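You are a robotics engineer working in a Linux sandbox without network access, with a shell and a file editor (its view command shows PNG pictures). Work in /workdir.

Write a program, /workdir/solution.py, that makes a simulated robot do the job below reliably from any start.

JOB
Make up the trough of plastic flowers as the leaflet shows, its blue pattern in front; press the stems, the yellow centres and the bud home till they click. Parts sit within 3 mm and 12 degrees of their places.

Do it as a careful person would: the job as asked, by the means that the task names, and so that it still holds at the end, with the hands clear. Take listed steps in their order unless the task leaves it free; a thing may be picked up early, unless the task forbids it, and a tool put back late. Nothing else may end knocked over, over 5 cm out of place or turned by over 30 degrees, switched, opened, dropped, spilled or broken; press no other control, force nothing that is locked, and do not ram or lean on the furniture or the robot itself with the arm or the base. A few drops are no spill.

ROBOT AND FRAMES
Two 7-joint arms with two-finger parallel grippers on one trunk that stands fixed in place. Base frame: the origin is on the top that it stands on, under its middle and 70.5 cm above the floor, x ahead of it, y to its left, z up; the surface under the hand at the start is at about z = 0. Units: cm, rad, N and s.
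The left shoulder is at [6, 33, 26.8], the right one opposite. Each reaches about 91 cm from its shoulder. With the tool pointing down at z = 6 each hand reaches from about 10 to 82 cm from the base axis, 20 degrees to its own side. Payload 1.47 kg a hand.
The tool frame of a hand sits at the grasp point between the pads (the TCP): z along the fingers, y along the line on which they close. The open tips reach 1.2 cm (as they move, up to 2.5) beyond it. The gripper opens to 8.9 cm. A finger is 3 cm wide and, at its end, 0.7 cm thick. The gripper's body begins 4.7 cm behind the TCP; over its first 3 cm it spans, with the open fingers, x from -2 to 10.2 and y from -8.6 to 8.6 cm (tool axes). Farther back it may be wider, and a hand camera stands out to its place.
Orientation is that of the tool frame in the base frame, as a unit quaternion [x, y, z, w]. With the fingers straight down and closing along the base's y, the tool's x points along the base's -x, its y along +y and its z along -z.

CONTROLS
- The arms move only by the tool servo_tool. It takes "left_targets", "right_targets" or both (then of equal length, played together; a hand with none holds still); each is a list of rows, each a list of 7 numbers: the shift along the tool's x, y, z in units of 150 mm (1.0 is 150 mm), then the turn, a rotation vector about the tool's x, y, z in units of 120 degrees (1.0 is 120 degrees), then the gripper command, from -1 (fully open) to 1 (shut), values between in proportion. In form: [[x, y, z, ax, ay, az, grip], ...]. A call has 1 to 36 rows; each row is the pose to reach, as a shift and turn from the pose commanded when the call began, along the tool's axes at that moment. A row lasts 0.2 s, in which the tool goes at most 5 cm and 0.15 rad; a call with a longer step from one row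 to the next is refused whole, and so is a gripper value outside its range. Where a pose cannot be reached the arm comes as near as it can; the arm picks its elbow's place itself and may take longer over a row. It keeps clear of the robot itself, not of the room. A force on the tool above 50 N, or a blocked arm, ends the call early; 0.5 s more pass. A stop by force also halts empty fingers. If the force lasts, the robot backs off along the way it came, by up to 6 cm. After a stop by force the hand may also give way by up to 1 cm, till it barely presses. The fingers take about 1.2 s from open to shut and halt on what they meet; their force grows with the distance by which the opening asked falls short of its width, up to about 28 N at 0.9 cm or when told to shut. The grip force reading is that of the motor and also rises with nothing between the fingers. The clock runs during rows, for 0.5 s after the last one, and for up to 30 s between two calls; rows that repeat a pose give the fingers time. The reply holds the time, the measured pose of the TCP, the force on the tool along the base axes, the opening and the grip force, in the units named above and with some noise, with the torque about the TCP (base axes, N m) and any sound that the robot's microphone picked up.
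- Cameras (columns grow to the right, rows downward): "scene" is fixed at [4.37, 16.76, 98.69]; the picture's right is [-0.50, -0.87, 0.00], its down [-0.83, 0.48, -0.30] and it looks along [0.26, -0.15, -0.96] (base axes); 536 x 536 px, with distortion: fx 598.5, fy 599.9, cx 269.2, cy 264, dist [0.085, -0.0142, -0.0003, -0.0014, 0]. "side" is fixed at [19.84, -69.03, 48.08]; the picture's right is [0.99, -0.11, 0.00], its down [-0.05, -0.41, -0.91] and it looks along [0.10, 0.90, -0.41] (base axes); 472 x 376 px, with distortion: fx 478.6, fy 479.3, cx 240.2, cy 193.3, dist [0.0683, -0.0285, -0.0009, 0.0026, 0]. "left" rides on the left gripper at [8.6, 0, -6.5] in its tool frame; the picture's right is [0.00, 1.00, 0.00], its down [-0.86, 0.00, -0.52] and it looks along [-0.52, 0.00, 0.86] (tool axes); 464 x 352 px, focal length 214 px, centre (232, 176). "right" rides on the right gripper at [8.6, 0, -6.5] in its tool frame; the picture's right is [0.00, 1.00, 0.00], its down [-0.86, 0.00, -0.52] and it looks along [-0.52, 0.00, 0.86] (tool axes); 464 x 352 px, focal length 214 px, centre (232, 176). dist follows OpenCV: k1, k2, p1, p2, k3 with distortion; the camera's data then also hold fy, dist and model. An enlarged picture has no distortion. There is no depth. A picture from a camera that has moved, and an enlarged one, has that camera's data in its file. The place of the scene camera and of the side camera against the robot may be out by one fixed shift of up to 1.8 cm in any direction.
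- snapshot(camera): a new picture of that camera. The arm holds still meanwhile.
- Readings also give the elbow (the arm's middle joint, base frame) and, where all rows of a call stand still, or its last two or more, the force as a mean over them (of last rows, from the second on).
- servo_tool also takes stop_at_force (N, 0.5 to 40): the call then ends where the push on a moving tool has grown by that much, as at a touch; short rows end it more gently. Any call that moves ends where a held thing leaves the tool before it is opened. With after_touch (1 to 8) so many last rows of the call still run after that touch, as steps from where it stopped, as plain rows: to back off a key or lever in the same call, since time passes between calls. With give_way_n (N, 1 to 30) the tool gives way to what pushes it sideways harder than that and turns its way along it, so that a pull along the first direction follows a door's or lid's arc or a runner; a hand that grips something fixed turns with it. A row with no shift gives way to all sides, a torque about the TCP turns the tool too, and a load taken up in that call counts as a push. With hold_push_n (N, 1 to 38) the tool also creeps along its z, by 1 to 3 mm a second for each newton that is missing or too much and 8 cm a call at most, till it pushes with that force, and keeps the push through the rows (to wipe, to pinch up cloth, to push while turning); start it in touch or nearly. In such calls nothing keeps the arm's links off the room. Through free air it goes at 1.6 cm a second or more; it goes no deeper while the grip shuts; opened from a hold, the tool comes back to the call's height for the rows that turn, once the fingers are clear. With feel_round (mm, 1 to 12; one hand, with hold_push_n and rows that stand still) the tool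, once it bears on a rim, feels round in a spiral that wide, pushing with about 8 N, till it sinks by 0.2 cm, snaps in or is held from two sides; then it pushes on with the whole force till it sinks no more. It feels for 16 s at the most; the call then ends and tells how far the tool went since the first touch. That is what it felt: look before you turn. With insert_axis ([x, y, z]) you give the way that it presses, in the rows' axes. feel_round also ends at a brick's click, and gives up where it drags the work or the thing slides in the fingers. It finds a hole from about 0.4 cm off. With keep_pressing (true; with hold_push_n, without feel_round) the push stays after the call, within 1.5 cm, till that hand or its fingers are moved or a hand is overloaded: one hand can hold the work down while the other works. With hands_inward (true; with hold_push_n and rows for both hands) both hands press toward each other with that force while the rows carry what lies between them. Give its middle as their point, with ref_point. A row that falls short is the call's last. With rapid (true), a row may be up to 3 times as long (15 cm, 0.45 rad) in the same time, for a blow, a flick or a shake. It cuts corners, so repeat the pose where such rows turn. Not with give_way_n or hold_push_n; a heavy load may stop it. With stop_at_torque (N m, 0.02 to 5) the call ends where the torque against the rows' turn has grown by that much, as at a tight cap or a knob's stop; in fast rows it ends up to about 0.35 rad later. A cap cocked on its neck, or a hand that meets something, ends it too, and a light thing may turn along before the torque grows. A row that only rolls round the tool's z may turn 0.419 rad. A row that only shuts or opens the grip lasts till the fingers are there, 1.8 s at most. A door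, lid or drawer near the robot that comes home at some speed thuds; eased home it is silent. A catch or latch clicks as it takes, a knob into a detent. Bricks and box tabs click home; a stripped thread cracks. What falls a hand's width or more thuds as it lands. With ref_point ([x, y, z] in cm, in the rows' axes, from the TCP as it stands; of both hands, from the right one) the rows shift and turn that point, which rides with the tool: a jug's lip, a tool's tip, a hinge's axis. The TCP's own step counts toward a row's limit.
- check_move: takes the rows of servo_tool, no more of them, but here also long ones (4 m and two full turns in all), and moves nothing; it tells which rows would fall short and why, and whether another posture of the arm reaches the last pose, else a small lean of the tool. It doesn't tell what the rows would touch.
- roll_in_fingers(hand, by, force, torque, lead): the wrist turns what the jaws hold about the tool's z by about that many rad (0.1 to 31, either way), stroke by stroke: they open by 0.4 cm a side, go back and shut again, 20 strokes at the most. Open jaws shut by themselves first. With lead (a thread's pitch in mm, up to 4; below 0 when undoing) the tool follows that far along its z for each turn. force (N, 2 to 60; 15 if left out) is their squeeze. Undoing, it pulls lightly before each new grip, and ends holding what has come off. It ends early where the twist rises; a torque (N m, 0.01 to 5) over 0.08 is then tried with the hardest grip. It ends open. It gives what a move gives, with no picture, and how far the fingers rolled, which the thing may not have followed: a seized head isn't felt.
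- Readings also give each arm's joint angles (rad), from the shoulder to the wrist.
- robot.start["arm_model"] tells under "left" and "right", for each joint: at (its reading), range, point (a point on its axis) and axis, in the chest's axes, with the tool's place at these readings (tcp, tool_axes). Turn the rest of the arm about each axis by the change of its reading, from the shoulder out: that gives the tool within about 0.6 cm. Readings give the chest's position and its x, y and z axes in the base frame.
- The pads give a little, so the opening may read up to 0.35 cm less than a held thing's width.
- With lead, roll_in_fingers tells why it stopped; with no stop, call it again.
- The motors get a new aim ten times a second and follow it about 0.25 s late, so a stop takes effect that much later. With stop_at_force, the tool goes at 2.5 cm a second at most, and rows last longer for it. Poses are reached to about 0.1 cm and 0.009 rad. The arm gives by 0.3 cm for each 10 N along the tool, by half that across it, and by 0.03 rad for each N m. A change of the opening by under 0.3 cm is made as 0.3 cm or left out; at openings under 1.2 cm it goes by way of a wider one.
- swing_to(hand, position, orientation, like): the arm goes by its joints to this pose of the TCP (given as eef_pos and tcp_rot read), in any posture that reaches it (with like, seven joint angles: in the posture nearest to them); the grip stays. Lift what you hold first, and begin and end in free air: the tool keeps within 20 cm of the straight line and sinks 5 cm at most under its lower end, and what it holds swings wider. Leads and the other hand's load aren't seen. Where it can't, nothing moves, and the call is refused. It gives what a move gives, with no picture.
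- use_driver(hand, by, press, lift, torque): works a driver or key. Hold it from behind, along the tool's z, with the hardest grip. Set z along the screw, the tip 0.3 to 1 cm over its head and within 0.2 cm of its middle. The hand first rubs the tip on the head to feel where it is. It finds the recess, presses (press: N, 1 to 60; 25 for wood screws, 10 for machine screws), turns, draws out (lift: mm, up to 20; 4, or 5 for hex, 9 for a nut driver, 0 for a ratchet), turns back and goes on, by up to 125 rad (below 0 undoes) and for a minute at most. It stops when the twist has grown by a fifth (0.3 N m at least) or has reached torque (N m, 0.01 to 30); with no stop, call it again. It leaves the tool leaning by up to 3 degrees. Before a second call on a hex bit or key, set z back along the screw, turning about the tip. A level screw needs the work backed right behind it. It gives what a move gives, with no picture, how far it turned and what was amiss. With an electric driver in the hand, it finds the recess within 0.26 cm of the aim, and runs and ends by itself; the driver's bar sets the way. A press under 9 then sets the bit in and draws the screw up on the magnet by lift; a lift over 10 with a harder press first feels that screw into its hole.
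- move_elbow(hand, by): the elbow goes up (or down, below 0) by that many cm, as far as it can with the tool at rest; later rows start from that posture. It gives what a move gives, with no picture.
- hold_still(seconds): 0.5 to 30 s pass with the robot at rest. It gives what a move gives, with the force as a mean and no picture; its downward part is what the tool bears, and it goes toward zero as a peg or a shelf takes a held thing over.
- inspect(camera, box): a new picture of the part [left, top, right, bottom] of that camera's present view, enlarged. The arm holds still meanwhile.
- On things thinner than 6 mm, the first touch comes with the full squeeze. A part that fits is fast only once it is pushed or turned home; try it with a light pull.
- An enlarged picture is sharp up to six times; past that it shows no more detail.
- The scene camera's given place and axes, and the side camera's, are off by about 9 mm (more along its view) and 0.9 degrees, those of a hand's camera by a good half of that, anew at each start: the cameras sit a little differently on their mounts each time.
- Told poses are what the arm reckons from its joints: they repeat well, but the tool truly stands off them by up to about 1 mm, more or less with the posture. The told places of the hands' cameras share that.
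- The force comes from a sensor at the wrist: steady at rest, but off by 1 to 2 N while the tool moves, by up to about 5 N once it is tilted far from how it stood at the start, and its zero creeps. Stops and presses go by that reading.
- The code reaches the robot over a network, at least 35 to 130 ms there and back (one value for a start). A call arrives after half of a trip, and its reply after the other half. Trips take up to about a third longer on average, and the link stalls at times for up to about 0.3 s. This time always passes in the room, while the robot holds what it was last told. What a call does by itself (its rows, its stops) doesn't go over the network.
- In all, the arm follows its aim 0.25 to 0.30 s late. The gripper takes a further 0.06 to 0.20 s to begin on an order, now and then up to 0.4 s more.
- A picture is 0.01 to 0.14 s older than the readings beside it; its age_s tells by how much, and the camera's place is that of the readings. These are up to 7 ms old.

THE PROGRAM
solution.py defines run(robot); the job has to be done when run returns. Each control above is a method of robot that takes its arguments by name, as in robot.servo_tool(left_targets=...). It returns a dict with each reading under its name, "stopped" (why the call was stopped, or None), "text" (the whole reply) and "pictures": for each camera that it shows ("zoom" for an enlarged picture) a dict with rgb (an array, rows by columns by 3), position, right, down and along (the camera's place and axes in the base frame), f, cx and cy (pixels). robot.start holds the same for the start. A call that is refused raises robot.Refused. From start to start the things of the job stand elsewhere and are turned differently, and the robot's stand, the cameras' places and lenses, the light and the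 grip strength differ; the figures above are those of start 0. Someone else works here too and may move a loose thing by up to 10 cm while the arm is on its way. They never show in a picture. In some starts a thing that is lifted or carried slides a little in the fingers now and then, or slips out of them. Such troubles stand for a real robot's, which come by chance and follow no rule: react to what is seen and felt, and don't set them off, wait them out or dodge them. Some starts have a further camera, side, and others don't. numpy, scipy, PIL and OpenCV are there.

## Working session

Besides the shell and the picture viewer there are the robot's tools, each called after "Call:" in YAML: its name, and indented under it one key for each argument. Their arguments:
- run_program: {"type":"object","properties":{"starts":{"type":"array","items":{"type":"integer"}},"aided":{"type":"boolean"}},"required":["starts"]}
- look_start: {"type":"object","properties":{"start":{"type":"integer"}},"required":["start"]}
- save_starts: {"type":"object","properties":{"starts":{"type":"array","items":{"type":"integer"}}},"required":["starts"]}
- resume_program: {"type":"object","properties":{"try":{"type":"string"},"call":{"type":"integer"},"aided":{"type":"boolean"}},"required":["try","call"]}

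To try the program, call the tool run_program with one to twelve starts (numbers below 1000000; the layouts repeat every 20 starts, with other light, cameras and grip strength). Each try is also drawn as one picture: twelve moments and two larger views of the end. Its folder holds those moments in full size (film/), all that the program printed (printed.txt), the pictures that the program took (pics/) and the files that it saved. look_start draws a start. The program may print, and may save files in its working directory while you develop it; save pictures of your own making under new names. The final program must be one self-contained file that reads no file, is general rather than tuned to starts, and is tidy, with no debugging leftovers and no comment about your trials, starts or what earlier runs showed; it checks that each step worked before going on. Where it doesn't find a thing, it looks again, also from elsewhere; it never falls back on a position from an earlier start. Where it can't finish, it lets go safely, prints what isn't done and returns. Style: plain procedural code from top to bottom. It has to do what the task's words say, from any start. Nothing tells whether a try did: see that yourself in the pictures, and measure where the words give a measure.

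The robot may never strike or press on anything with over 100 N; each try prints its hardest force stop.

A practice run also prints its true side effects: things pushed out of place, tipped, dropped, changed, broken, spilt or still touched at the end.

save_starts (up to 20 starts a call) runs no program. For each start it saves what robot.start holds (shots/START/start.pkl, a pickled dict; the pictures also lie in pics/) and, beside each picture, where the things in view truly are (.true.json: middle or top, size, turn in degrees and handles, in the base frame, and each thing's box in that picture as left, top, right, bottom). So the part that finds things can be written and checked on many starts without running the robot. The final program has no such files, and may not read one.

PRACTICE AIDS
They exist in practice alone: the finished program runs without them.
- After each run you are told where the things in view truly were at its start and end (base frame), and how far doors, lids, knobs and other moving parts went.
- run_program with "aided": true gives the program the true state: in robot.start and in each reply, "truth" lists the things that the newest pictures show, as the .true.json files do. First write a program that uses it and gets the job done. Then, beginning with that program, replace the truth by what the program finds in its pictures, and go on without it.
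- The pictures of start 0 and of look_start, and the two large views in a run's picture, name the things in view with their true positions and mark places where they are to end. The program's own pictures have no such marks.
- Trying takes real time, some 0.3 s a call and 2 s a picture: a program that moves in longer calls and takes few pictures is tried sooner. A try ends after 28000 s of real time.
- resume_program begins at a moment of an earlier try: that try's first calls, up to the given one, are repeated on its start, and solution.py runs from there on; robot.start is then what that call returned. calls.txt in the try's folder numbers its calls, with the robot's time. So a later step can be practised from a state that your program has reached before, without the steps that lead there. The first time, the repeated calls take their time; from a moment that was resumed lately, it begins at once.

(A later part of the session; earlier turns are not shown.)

View /workdir/dev/v.png

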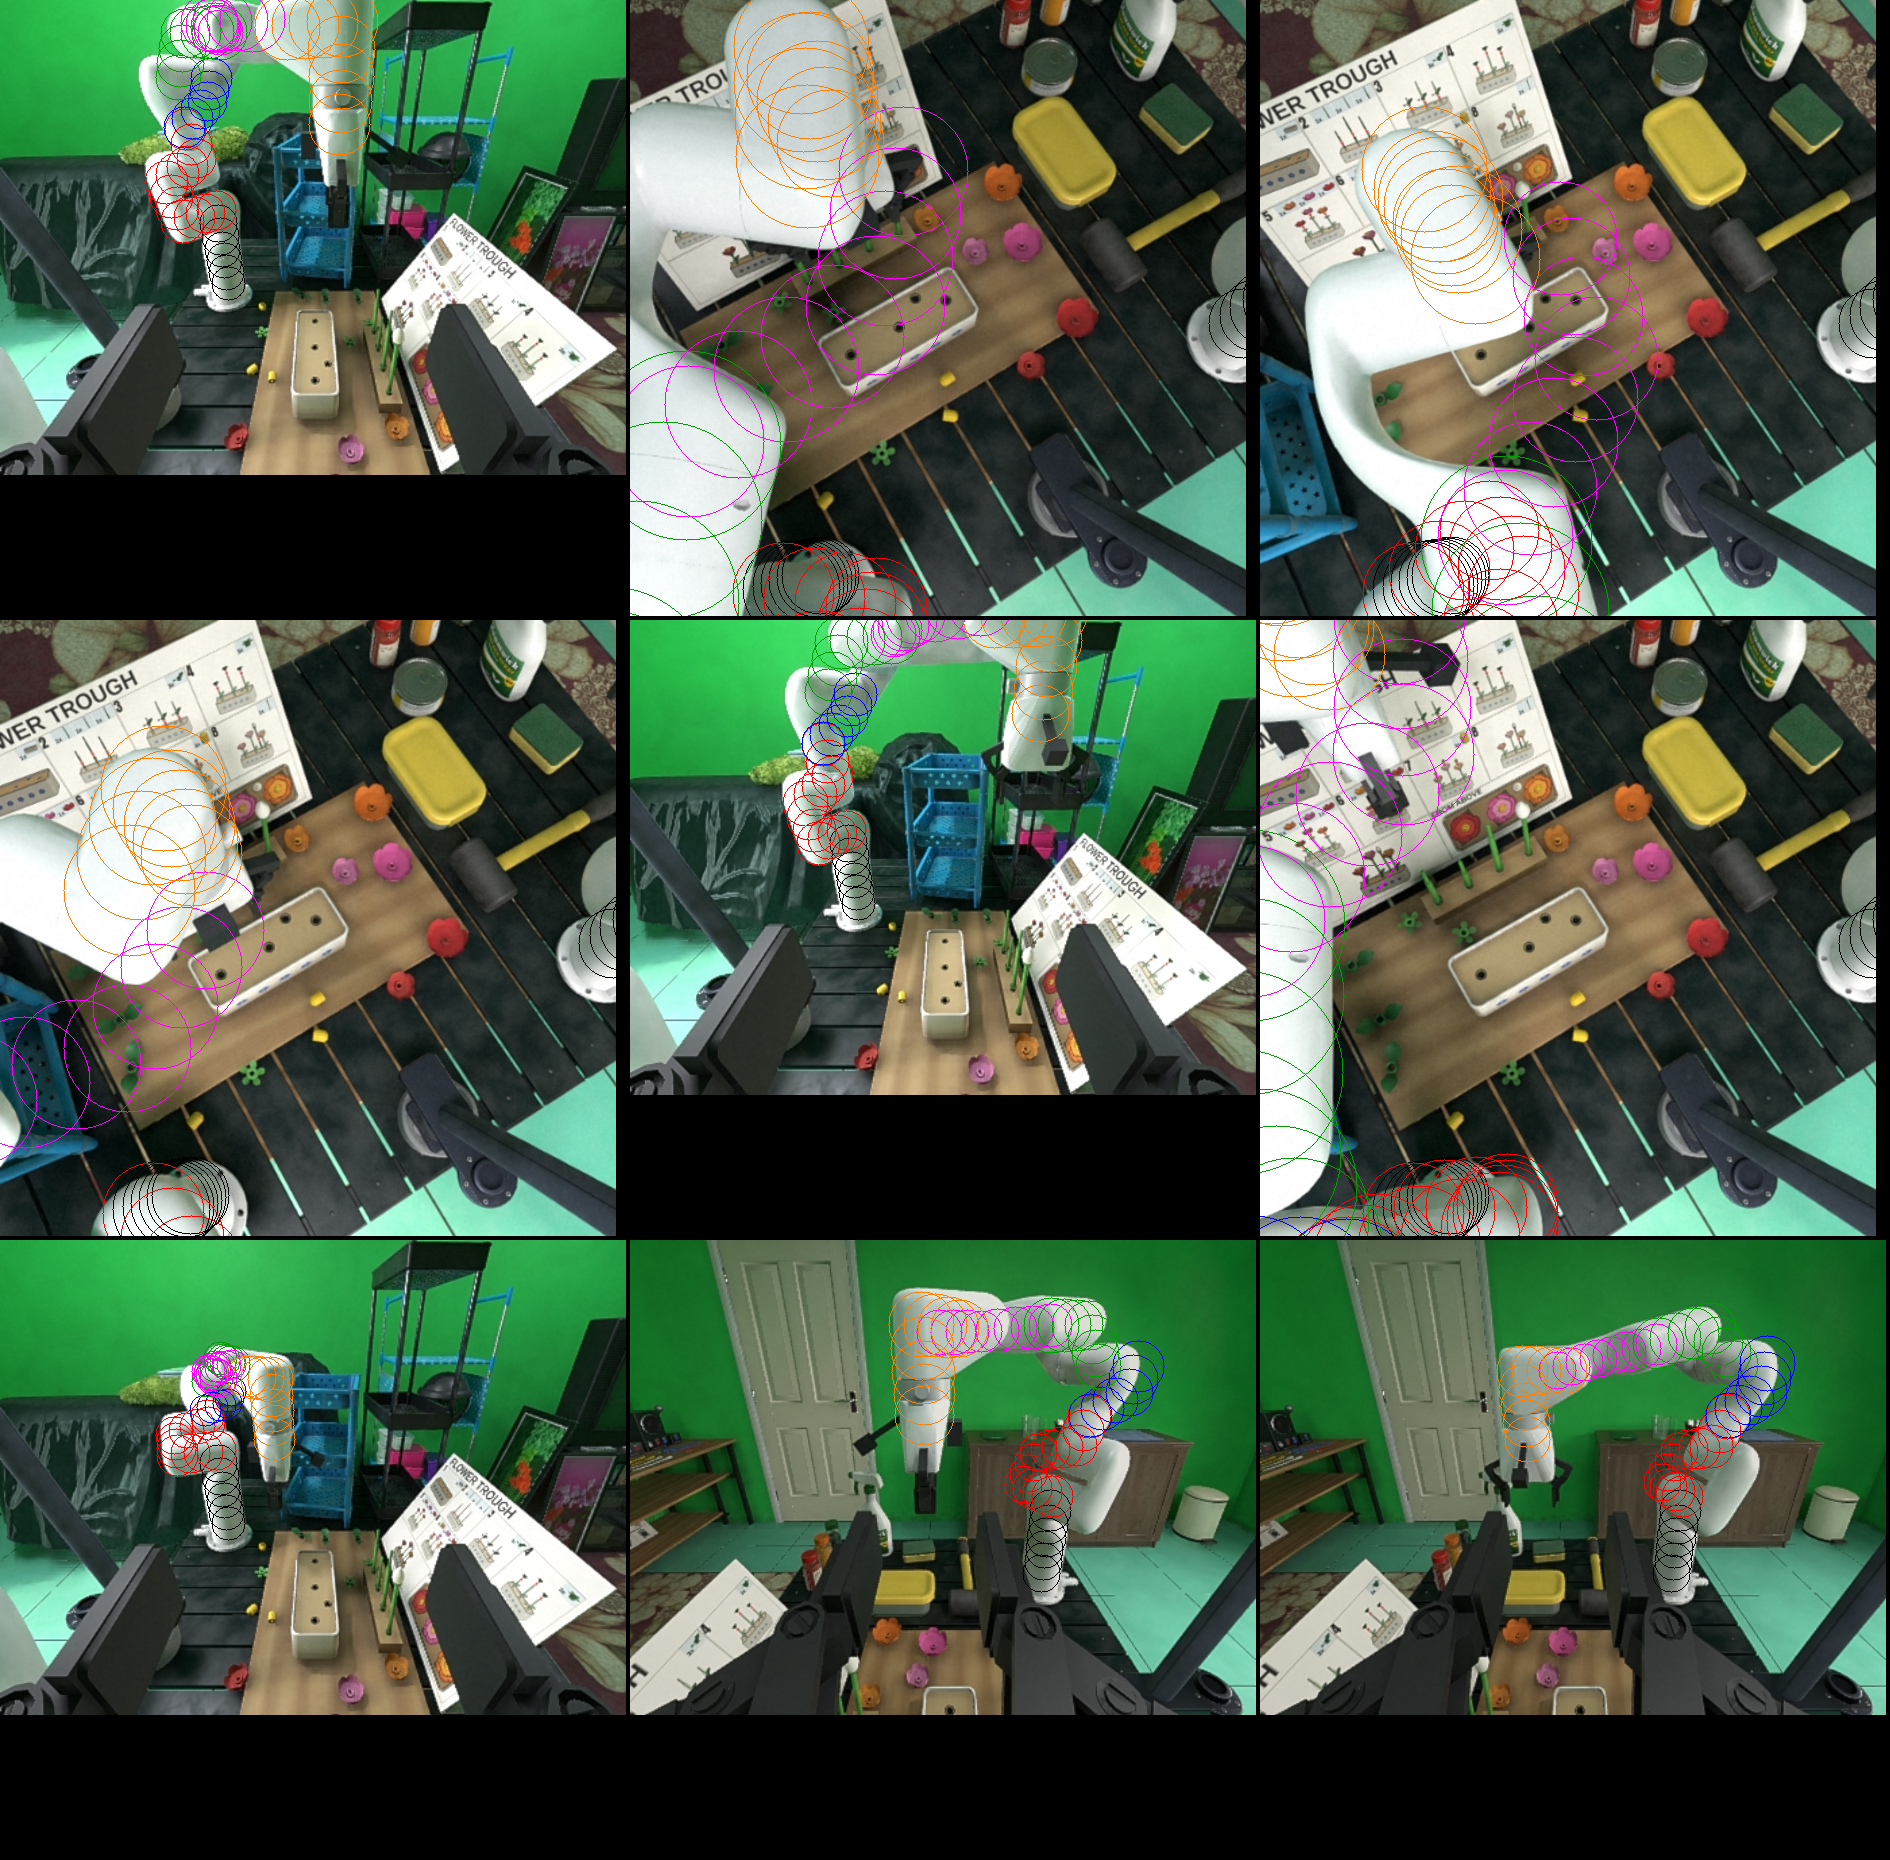

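```bash
cd /workdir; ls; ls dev runs; cat dev/base.py dev/kin1.py
```

```text
dev
pics
runs
shots
solution.py
start0
dev:
ba.py
base.py
c0.py
cal0.npy
hull.py
kin0.py
kin1.py
m0.png
m1.png
mk.py
ml.py
mont.py
rect.py
t1.py
t2.py
t3.py
t4.py
t5.py
tr.py
v.png
v2.png

runs:
002_start1
003_start0
004_start0
005_start0
006_start15
007_start0
008_start0
009_start0
010_start0
import numpy as np, cv2, time, pickle
from scipy.spatial.transform import Rotation as Rot

S = {}
def note(r):
    if 'left_eef_pos' in r: S['r'] = r
    return r
def pose(hand):
    r = S['r']
    return np.array(r[hand+'_eef_pos'], float), Rot.from_quat(r[hand+'_tcp_rot']).as_matrix()
def down(yaw=0., lean=0.):
    R0 = np.diag([-1., 1., -1.])
    return Rot.from_euler('z', yaw).as_matrix() @ R0 @ Rot.from_euler('y', lean).as_matrix()
def gcmd(gap):
    return float(np.clip(1-2*gap/8.9, -1, 1))
def move(hand, p=None, R=None, gap=None, step=4.0, hold=1, **kw):
    p0, R0 = pose(hand)
    p = p0 if p is None else np.array(p, float)
    R = R0 if R is None else R
    if gap is not None: S['g'+hand] = gcmd(gap)
    d = R0.T @ (p-p0); w = Rot.from_matrix(R0.T @ R).as_rotvec()
    n = max(1, int(np.ceil(max(np.linalg.norm(d)/step, np.linalg.norm(w)/0.14))))
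    rows = [list(d*k/n/15)+list(w*k/n/np.radians(120))+[S['g'+hand]] for k in range(1, n+1)]
    rows += [rows[-1]]*hold
    return note(S['robot'].servo_tool(**{hand+'_targets': rows}, **kw))
def init(robot):
    S['robot'] = robot; note(robot.start)
    for h in ('left', 'right'): S['g'+h] = gcmd(robot.start[h+'_finger_gap'])
def proj(pic, P):
    d = np.asarray(P, float)-pic['position']
    z = d @ pic['along']
    return np.stack([pic['cx']+pic['f']*(d @ pic['right'])/z, pic['cy']+pic['f']*(d @ pic['down'])/z], -1)
def cam(hand):
    p, R = pose(hand)
    s, c = 0.5184, 0.8551
    return dict(position=p+R@[8.6, 0, -6.5], right=R@[0, 1, 0], down=R@[-c, 0, -s], along=R@[-s, 0, c], f=213.5, cx=232, cy=176)
def zoom(hand, P, half):
    c = cam(hand); u = proj(c, P); z = (np.array(P)-c['position'])@c['along']
    h = c['f']*half/z; w = h*464/352
    box = [int(max(0, u[0]-w)), int(max(0, u[1]-h)), int(min(464, u[0]+w)), int(min(352, u[1]+h))]
    return note(S['robot'].inspect(camera=hand, box=box))['pictures']['zoom']
LOG = []
def keep(tag, pic, hand):
    r = S['r']
    d = dict(pic); d['tag'] = tag; d['hand'] = hand
    d['read'] = {k: v for k, v in r.items() if k not in ('pictures', 'text', 'truth', 'arm_model')}
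    LOG.append(d)
def dump():
    pickle.dump(LOG, open('log.pkl', 'wb'))
def settle(t=0.5):
    return note(S['robot'].hold_still(seconds=t))
def shot(tag, hand, P, half):
    keep(tag, zoom(hand, P, half), hand)
def full(tag, hand):
    keep(tag, note(S['robot'].snapshot(camera=hand))['pictures'][hand], hand)
def turn(hand, p, yaw, lean=0., gap=None, hold=3):
    p0, R0 = pose(hand)
    y0, l0 = S.get('yl'+hand, (0., 0.))
    p = np.array(p, float)
    if gap is not None: S['g'+hand] = gcmd(gap)
    n = max(1, int(np.ceil(max(np.linalg.norm(p-p0)/4., np.hypot(yaw-y0, lean-l0)/7.8))))
    k0 = 0
    while k0 < n:
        pc, Rc = pose(hand); rows = []
        for k in range(k0+1, min(n, k0+20)+1):
            f = k/n
            R = down(np.radians(y0+(yaw-y0)*f), np.radians(l0+(lean-l0)*f))
            rows.append(list(Rc.T@(p0+(p-p0)*f-pc)/15)+list(Rot.from_matrix(Rc.T@R).as_rotvec()/np.radians(120))+[S['g'+hand]])
        k0 += len(rows)
        r = note(S['robot'].servo_tool(**{hand+'_targets': rows+[rows[-1]]*hold}))
        if r['stopped']: print('STOP', hand, r['stopped'])
    S['yl'+hand] = (yaw, lean)
    e = np.linalg.norm(pose(hand)[0]-p)
    if e > 0.2: print('short', hand, p, yaw, lean, e, r['text'][-300:])
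    return r
def aim(hand, P, dist, yaw, lean, up=0., hold=3):
    R = down(np.radians(yaw), np.radians(lean))
    a = np.radians(31.2+up)
    return turn(hand, np.array(P)-R@([8.6, 0, -6.5]+dist*np.array([-np.sin(a), 0, np.cos(a)])), yaw, lean, hold=hold)
def tip(gap):
    a = np.arcsin(np.clip((3.5465-(8.89-gap)/2)/5.5, -1, 1))
    return 1.2+5.5*np.cos(a)-4.2039
def brief(tag, hand):
    r = S['r']
    extra = [l for l in r['text'].split('\n') if not l.startswith(('left_', 'right_', 'chest', 'time', 'left joints', 'right joints'))]
    print(tag, 't', r['time'], r[hand+'_eef_pos'], 'F', r[hand+'_contact_force'], 'T', r[hand+'_torque'], 'gap', r[hand+'_finger_gap'], r[hand+'_grasp_force'], r['stopped'], extra)
def go(hand, p, gap=None, hold=3):
    return turn(hand, p, *S.get('yl'+hand, (0., 0.)), gap=gap, hold=hold)
def fine(hand, p):
    go(hand, p); go(hand, p)
def shift(hand, d, step=0.3, hold=0, **kw):
    p0, R0 = pose(hand); d = R0.T@np.array(d, float)
    n = min(36-hold, max(1, int(np.ceil(np.linalg.norm(d)/step))))
    rows = [list(d*k/n/15)+[0, 0, 0, S['g'+hand]] for k in range(1, n+1)]
    return note(S['robot'].servo_tool(**{hand+'_targets': rows+[rows[-1]]*hold}, **kw))
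def grip(hand, gap, n=2):
    S['g'+hand] = gcmd(gap)
    return note(S['robot'].servo_tool(**{hand+'_targets': [[0]*6+[S['g'+hand]]]*n}))
def rz(a):
    a = np.asarray(a, float); c, s, o = np.cos(a), np.sin(a), np.zeros(a.shape)
    return np.stack([c, -s, o, s, c, o, o, o, o+1], -1).reshape(a.shape+(3, 3))
def ry(a):
    a = np.asarray(a, float); c, s, o = np.cos(a), np.sin(a), np.zeros(a.shape)
    return np.stack([c, o, s, o, o+1, o, -s, o, c], -1).reshape(a.shape+(3, 3))
UPPER, FORE, WRIST = np.array([5.25, 0, 29.3]), np.array([-7.75, 0, 34.25]), np.array([-7.6, 0, 24.68])
ARM = {}
def read_arms(start):
    for hand in ('left', 'right'):
        m = start['arm_model'][hand]
        R = np.eye(3); sign = []
        for axis, at, k in zip(m['axis'], m['at'], (2, 1, 2, 1, 2, 1, 2)):
            sign.append(np.sign((R@axis)[k]))
            R = R@Rot.from_rotvec(-at*np.array(axis)/np.linalg.norm(axis)).as_matrix()
        tool = R@np.array(m['tool_axes']).T
        ARM[hand] = dict(sign=np.array(sign), base=np.array(m['point'][0])+start['chest position'], range=np.array(m['range']), roll=np.arctan2(tool[1, 0], tool[0, 0]))
def links(hand, q):
    arm = ARM[hand]; t = np.atleast_2d(q)*arm['sign']
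    R1 = rz(t[:, 0]); R2 = R1@ry(t[:, 1]); R3 = R2@rz(t[:, 2]); R4 = R3@ry(t[:, 3]); R5 = R4@rz(t[:, 4]); R6 = R5@ry(t[:, 5])
    s = np.tile(arm['base'], (len(t), 1)); e = s+R3@UPPER; w = e+R4@FORE
    return [(s, R1), (s, R2), (e, R3), (e, R4), (w, R5), (w, R6), (w+R6@WRIST, R6@rz(t[:, 6]+arm['roll']))]
def postures(hand, p, R, n=180):
    arm = ARM[hand]
    t7 = np.linspace(-3.0, 3.0, n)
    R6 = R@rz(-t7-arm['roll'])
    d = p-R6@WRIST-arm['base']; dist = np.linalg.norm(d, axis=1)
    la, lb = np.linalg.norm(UPPER), np.linalg.norm(FORE)
    c = (dist**2-la**2-lb**2)/(2*la*lb)
    t4 = np.arctan2(UPPER[0], UPPER[2])-np.arctan2(FORE[0], FORE[2])+np.arccos(np.clip(c, -1, 1))
    v = UPPER+ry(t4)@FORE; gv = np.arctan2(v[:, 0], v[:, 2])
    B = rz(np.arctan2(d[:, 1], d[:, 0]))@ry(np.arccos(d[:, 2]/dist))
    y = np.einsum('nji,nj->ni', B, R6[:, :, 1])
    k = -np.cos(t4-gv)*y[:, 2]/(np.sin(t4-gv)*np.hypot(y[:, 0], y[:, 1])+1e-12)
    out = []
    for side in (1, -1):
        psi = np.arctan2(y[:, 1], y[:, 0])+side*np.arccos(np.clip(k, -1, 1))
        R3 = B@rz(psi)@ry(-gv)
        Q = np.swapaxes(R3@ry(t4), 1, 2)@R6
        t5, t6 = np.arctan2(-Q[:, 0, 1], Q[:, 1, 1]), np.arctan2(-Q[:, 2, 0], Q[:, 2, 2])
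        for b in (1, -1):
            t = np.stack([np.arctan2(b*R3[:, 1, 2], b*R3[:, 0, 2]), b*np.arccos(np.clip(R3[:, 2, 2], -1, 1)), np.arctan2(b*R3[:, 2, 1], -b*R3[:, 2, 0]), t4, t5, t6, t7], 1)
            q = t*arm['sign']
            out.append(q[(abs(c) < 0.995) & (abs(k) < 1) & (q > arm['range'][:, 0]+0.06).all(1) & (q < arm['range'][:, 1]-0.06).all(1)])
    return np.concatenate(out)
```

```bash
cd /workdir; cat dev/t5.py dev/t4.py dev/hull.py dev/rect.py dev/ba.py dev/ml.py dev/mk.py dev/tr.py
```

```text
def swing(hand,p,yaw,lean=0,q3=0.,q5=None):
    R=down(np.radians(yaw),np.radians(lean)); Q=postures(hand,np.array(p,float),R,720)
    q=Q[np.argmin((Q[:,2]-q3)**2+0.1*Q[:,4]**2)]
    t0=S['r']['time']; t=time.time()
    r=note(S['robot'].swing_to(hand=hand,position=list(map(float,p)),orientation=list(Rot.from_matrix(R).as_quat()),like=list(q)))
    S['yl'+hand]=(yaw,lean)
    print('swing',hand,p,yaw,lean,'q',q.round(2),'dq',(r[hand+'_joint angles']-q).round(3),'dp',(r[hand+'_eef_pos']-np.array(p)).round(2),'t',round(r['time']-t0,1),round(time.time()-t,1),r['stopped'])
    return r
def run(robot):
    init(robot); read_arms(robot.start); L='left'; Rr='right'
    np.set_printoptions(suppress=True,linewidth=200)
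    r=swing(Rr,[30,-28,45],-90,95); print(r['text'])
    for p,yaw,q3 in (([34,10,36],180,0),([30,14,30],180,0.6),([30,14,30],180,-0.6),([45,15,40],90,0),([22,24,20],180,0),([22,24,20],180,-0.5)):
        swing(L,p,yaw,0,q3)
        full('arm',Rr); keep('arm',robot.snapshot(camera='scene')['pictures']['scene'],L); keep('arm',robot.snapshot(camera='side')['pictures']['side'],L)
        r=settle(); print('  held',r['left_joint angles'],r['left_eef_pos'],r['left_elbow'])
        r=shift(L,[0,0,-8],step=2); print('  down',r['left_joint angles'],r['left_elbow'],r['stopped'])
        r=shift(L,[0,0,0],hold=10); print('  stay',r['left_joint angles'],r['left_elbow'])
        r=shift(L,[0,0,8],step=2); print('  up  ',r['left_joint angles'],r['left_elbow'])
    swing(L,[22,24,12],180,0,0)
    for gap in (0,4):
        go(L,[22,24,5],gap=gap,hold=8); shift(L,[0,0,-3],step=0.1,stop_at_force=3); brief(f'touch {tip(gap):.2f}',L); settle(); brief('',L)
        go(L,[22,24,6])
    go(L,[22,24,20])
    swing(L,[35,20,45],-90,95) if False else None
    swing(L,[32,20,48],90,100)
    for p,yaw in (([34,-15,36],-180),([40,-25,30],-90)):
        swing(Rr,p,yaw); full('arm',L)
    dump()
def run(robot):
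    init(robot); t=time.time(); L='left'; Rr='right'
    turn(Rr,[28,-28,40],-90,80)
    turn(L,[24,22,30],180)
    for yaw in (180,90):
        turn(L,[24,14,26],yaw,gap=8.9 if yaw==180 else 1.5,hold=8)
        full(f'body{yaw}',Rr); shot(f'body{yaw}',Rr,[24,14,36],16)
    turn(L,[22,24,20],180)
    for gap in (0,4):
        go(L,[22,24,5],gap=gap,hold=8); shift(L,[0,0,-3],step=0.1,stop_at_force=3); brief(f'touch {tip(gap):.2f}',L); settle(); brief('',L)
        go(L,[22,24,6])
    turn(L,[30,20,32],270,gap=3)
    turn(Rr,[30,-18,17],-90,75)
    for name,y,top,ty in (('long',5.5,18.6,8),('med',15.5,15.6,0.5),('short',10.5,12.6,15.5)):
        yaw=270 if name!='short' else 270
        turn(L,[44,y,30],yaw,gap=3)
        fine(L,[44.03,y-0.04,top-5.5+2.45]); grip(L,0); brief('grip',L)
        shift(L,[0,0,5],step=0.5,stop_at_force=15); brief('lift',L)
        go(L,[44,y,top+12]); go(L,[30.5,ty,top+12])
        full(name,L)
        ln=top-0.8
        zt=top+12-2.45+5.5
        for zz in (zt-ln+1.5,zt-ln+4.5,zt-6): shot(name,L,[30.5,ty,zz],2); shot(name,Rr,[30.5,ty,zz],2)
        fine(L,[30.55,ty-0.07,7.4+ln-5.5+2.45]); brief('hover',L)
        shot(name+'h',L,[30.5,ty,7.3],2); shot(name+'h',Rr,[30.5,ty,7.3],2)
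        shift(L,[0,0,-5],step=0.15,stop_at_force=3); brief('touch',L)
        for k in range(14):
            shift(L,[0,0,-0.1],hold=2); brief('  push',L)
            if S['r']['left_contact_force'][2]>36: break
        shot(name+'in',Rr,[30.5,ty,8],3)
        grip(L,3); brief('open',L)
        go(L,[30.5,ty,32])
        shot(name+'out',Rr,[30.5,ty,14],8)
    print(time.time()-t)
    dump()
import sys;sys.path.insert(0,'dev')
exec(open('dev/base.py').read());exec(open('dev/kin1.py').read())
from rect import fix,projd
s=pickle.load(open('shots/0/start.pkl','rb'));read_arms(s)
def rod(k,pts,r):
    out=[]
    for a,b in zip(pts[:-1],pts[1:]):
        a,b=np.array(a,float),np.array(b,float);n=int(np.ceil(np.linalg.norm(b-a)/(0.8*r)))
        out+=[(k,a+(b-a)*i/n,r) for i in range(n+1)]
    return out
H=rod(0,[(0,0,-22),(0,0,0)],5)+rod(1,[(0,0,0),(0,-9,0),(0,-9,9),(0,0,13),(0,0,20)],5)+rod(2,[(-5.25,0,-9),(-3,7,-4),(0,8,0)],5)+rod(3,[(0,0,0),(-7.75,0,5),(-7.75,0,16)],5)+rod(4,[(0,0,-18),(0,-8,-9),(0,-8,0)],4)+rod(5,[(0,-2,0),(-7.6,0,0),(-7.6,0,12)],4.5)
L=pickle.load(open('runs/010_start0/log.pkl','rb'))
ims=[]
for i in (0,1,4,7,9,10,12,15,18,19):
    d=L[i]
    if d['f']<250: d=fix(d)
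    k=1.35 if d['f']<250 else 1.15
    im=cv2.resize(d['rgb'][:,:,::-1],None,fx=k,fy=k).copy()
    for h in('left','right'):
        F=links(h,d['read'][h+'_joint angles'])
        for j,c,r in H:
            u,z=projd(d,F[j][0][0]+F[j][1][0]@c)
            if z>12 and abs(u).max()<900: cv2.circle(im,tuple(int(v) for v in u*k),int(r*d['f']/z*k),[(0,0,0),(0,0,255),(255,0,0),(0,160,0),(255,0,255),(0,128,255)][j],1)
    ims.append(np.pad(im,((0,620-im.shape[0]),(0,630-im.shape[1]),(0,0))))
cv2.imwrite('dev/v.png',np.vstack([np.hstack(ims[j:j+3]) for j in(0,3,7)]))
import pickle,json,numpy as np,cv2,sys
sys.path.insert(0,'dev')
from kin0 import projd
from scipy.spatial.transform import Rotation as Rot
CAL={'left':([-0.137,0.599,-0.192],[-0.289,0.195,-0.317]),'right':([-0.548,0.447,0.88],[-0.203,-0.086,-0.054])}
a=np.radians(31.15);s,c=np.sin(a),np.cos(a)
M=np.array([[0,1,0],[-c,0,-s],[-s,0,c]]).T
def fix(d,hand=None):
    t,w=CAL[hand or d['hand']];R=np.array([d['right'],d['down'],d['along']]).T
    d=dict(d);d['position']=np.array(d['position'])+R@M.T@t;R=R@Rot.from_rotvec(np.radians(w)).as_matrix()
    d['right'],d['down'],d['along']=R.T;return d
def load(f,hand):
    d=json.load(open(f[:-4]+'.json'));d['rgb']=cv2.imread(f)[:,:,::-1];return fix(d,hand)
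def rect(pic,O,U,V,ur,vr,k,grid=5):
    u=np.arange(ur[0],ur[1],1/k*np.sign(ur[1]-ur[0]));v=np.arange(vr[0],vr[1],1/k*np.sign(vr[1]-vr[0]))
    P=np.array(O)+u[None,:,None]*np.array(U)+v[:,None,None]*np.array(V)
    x,z=projd(pic,P);x[z<1]=-9
    im=cv2.remap(np.ascontiguousarray(pic['rgb'][:,:,::-1]),x.astype(np.float32)-0.5,None,cv2.INTER_LINEAR)
    for g in np.arange(-100,101,grid):
        i=int(round((g-ur[0])*k*np.sign(ur[1]-ur[0])));j=int(round((g-vr[0])*k*np.sign(vr[1]-vr[0])))
        if 0<=i<im.shape[1]: im[:,i]=im[:,i]*0.6+np.array([0,100,100]);cv2.putText(im,f'{g:g}',(i+1,10),0,0.35,(0,255,255))
        if 0<=j<im.shape[0]: im[j]=im[j]*0.6+np.array([0,100,100]);cv2.putText(im,f'{g:g}',(1,j-1),0,0.35,(0,255,255))
    return im
if __name__=='__main__':
    ims=[]
    for i,(x0,y0) in((11,(30.5,8)),(1,(30.5,18)),(15,(25.5,8))):
        s=pickle.load(open(f'shots/{i}/start.pkl','rb'))
        ims.append(rect(s['pictures']['scene'],[x0,y0,0.4],[0,1,0],[1,0,0],(65,-60),(45,-40),7))
    p=load('runs/009_start0/pics/006_right.png','right')
    ims.append(cv2.resize(rect(p,[30.5,43,0],[1,0,0],[0,0,1],(-40,60),(62,-6),8.75),ims[0].shape[1::-1]))
    cv2.imwrite('dev/v.png',np.vstack([np.hstack(ims[:2]),np.hstack(ims[2:])]))
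import pickle,numpy as np,cv2
from scipy.spatial.transform import Rotation as Rot
from scipy.optimize import least_squares
from scipy import ndimage as ni
np.set_printoptions(precision=3,suppress=True,linewidth=200)
L=pickle.load(open('runs/008_start0/log.pkl','rb'))
obs=[]
for d in L:
    if d['tag'] not in('cal0','cal1','cal2','cal3'): continue
    g=cv2.GaussianBlur(d['rgb'][:,:,0].astype(np.float32),(0,0),1.5)
    bg=np.median(g); m=ni.binary_fill_holes(g<0.62*bg)
    lab,n=ni.label(m); best=None
    for k in range(1,n+1):
        c=max(cv2.findContours((lab==k).astype(np.uint8),0,1)[0],key=len)
        if len(c)<200: continue
        e=cv2.fitEllipse(c)
        if abs(np.pi*e[1][0]*e[1][1]/4/(lab==k).sum()-1)<0.04 and c.min()>0 and c[:,0,0].max()<463 and c[:,0,1].max()<351: best=e
    if best is None: print('miss',d['tag']); continue
    obs.append((d,int(d['tag'][3]),np.array(best[0])+0.5,best[1]))
a=np.radians(31.15);s,c=np.sin(a),np.cos(a)
M=np.array([[0,1,0],[-c,0,-s],[-s,0,c]]).T
def frame(d,mode):
    Rc=np.array([d['right'],d['down'],d['along']]).T
    if mode=='cam': return d['position'],Rc
    h=d['hand'];r=d['read'];R=Rot.from_quat(r[h+'_tcp_rot']).as_matrix()
    if mode=='tcp': return r[h+'_eef_pos']+R@[8.63,0,-6.52],R@M
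    if mode=='mix': return r[h+'_eef_pos']+Rc@M.T@[8.63,0,-6.52],Rc
for hands in (['left'],['right'],['left','right']):
  for mode in('cam','tcp','mix'):
    O=[o for o in obs if o[0]['hand'] in hands]
    def res(x):
        out=[]
        for d,k,u,_ in O:
            j=12+6*hands.index(d['hand'])
            p,R=frame(d,mode); p=p+R@x[j:j+3]; R=R@Rot.from_rotvec(x[j+3:j+6]).as_matrix()
            q=R.T@(x[3*k:3*k+3]-p)
            out+=list((q[:2]/q[2]-(u-[d['cx'],d['cy']])/d['f'])*q[2]*10)
        return np.array(out)
    x0=np.r_[np.ravel([[30.5,15.5,7],[30.5,8,7],[30.5,0.5,7],[33,4.3,7]]),np.zeros(6*len(hands))]
    r=least_squares(res,x0)
    print(hands,mode,'rms mm',np.sqrt(np.mean(r.fun**2)).round(3),r.x[:12]);
    for j in range(len(hands)): print('   ',M@r.x[12+6*j:15+6*j],np.degrees(r.x[15+6*j:18+6*j]))
    if mode=='cam' and len(hands)==2: print(r.fun.reshape(-1,2)[:].T); np.save('dev/cal0.npy',r.x)
print([round(o[3][1]/o[0]['f']*((np.array([30.5,8,7])-o[0]['position'])@o[0]['along']),3) for o in obs if o[1]==1])
import sys,re,pickle,cv2,numpy as np
# usage: ml.py log.pkl regex out cols scale
L=pickle.load(open(sys.argv[1],'rb')); pat=sys.argv[2]; out=sys.argv[3]; cols=int(sys.argv[4]); sc=float(sys.argv[5])
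gam=float(sys.argv[6]) if len(sys.argv)>6 else 1
ims=[]
for i,d in enumerate(L):
    if not re.match(pat,d['tag']): continue
    im=(255*(d['rgb'][:,:,::-1]/255.)**gam).astype(np.uint8)
    im=cv2.resize(im,None,fx=sc,fy=sc,interpolation=cv2.INTER_CUBIC if sc>1 else cv2.INTER_AREA)
    cv2.putText(im,f"{i} {d['tag']}",(3,14),0,0.5,(0,255,255),1); ims.append(im)
H=max(i.shape[0] for i in ims);W=max(i.shape[1] for i in ims)
ims=[np.pad(i,((0,H-i.shape[0]),(0,W-i.shape[1]),(0,0))) for i in ims]
while len(ims)%cols: ims.append(ims[0]*0)
cv2.imwrite(out,np.vstack([np.hstack(ims[j:j+cols]) for j in range(0,len(ims),cols)]))
import sys,glob,cv2,numpy as np
# usage: mk.py out cols scale rot files...
out,cols,sc,rot=sys.argv[1],int(sys.argv[2]),float(sys.argv[3]),int(sys.argv[4])
fs=sys.argv[5:]
ims=[]
for f in fs:
    im=cv2.imread(f)
    if rot: im=im[::-1,::-1].copy()
    im=cv2.resize(im,None,fx=sc,fy=sc,interpolation=cv2.INTER_CUBIC if sc>1 else cv2.INTER_AREA)
    cv2.putText(im,f.split('/')[-1][:-4],(3,14),0,0.5,(0,255,255),1)
    ims.append(im)
H=max(i.shape[0] for i in ims);W=max(i.shape[1] for i in ims)
ims=[np.pad(i,((0,H-i.shape[0]),(0,W-i.shape[1]),(0,0))) for i in ims]
while len(ims)%cols: ims.append(ims[0]*0)
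cv2.imwrite(out,np.vstack([np.hstack(ims[j:j+cols]) for j in range(0,len(ims),cols)]))
import json,glob
for i in range(20):
    d={}
    for f in glob.glob(f'shots/{i}/pics/*.true.json'):
        for t in json.load(open(f))['things']:
            d[(t['name'],tuple(t['centre']))]=t
    tr=[t for t in d.values() if 'trough' in t['name']][0]
    print('==',i,len(d))
    print('; '.join(f"{t['name'].replace(' petal cup','').replace('flower ','')} {t['centre']} y{t['yaw']:.0f}"+(f" T{t['tilt']}" if t['tilt'] else '') for k,t in sorted(d.items())))
```

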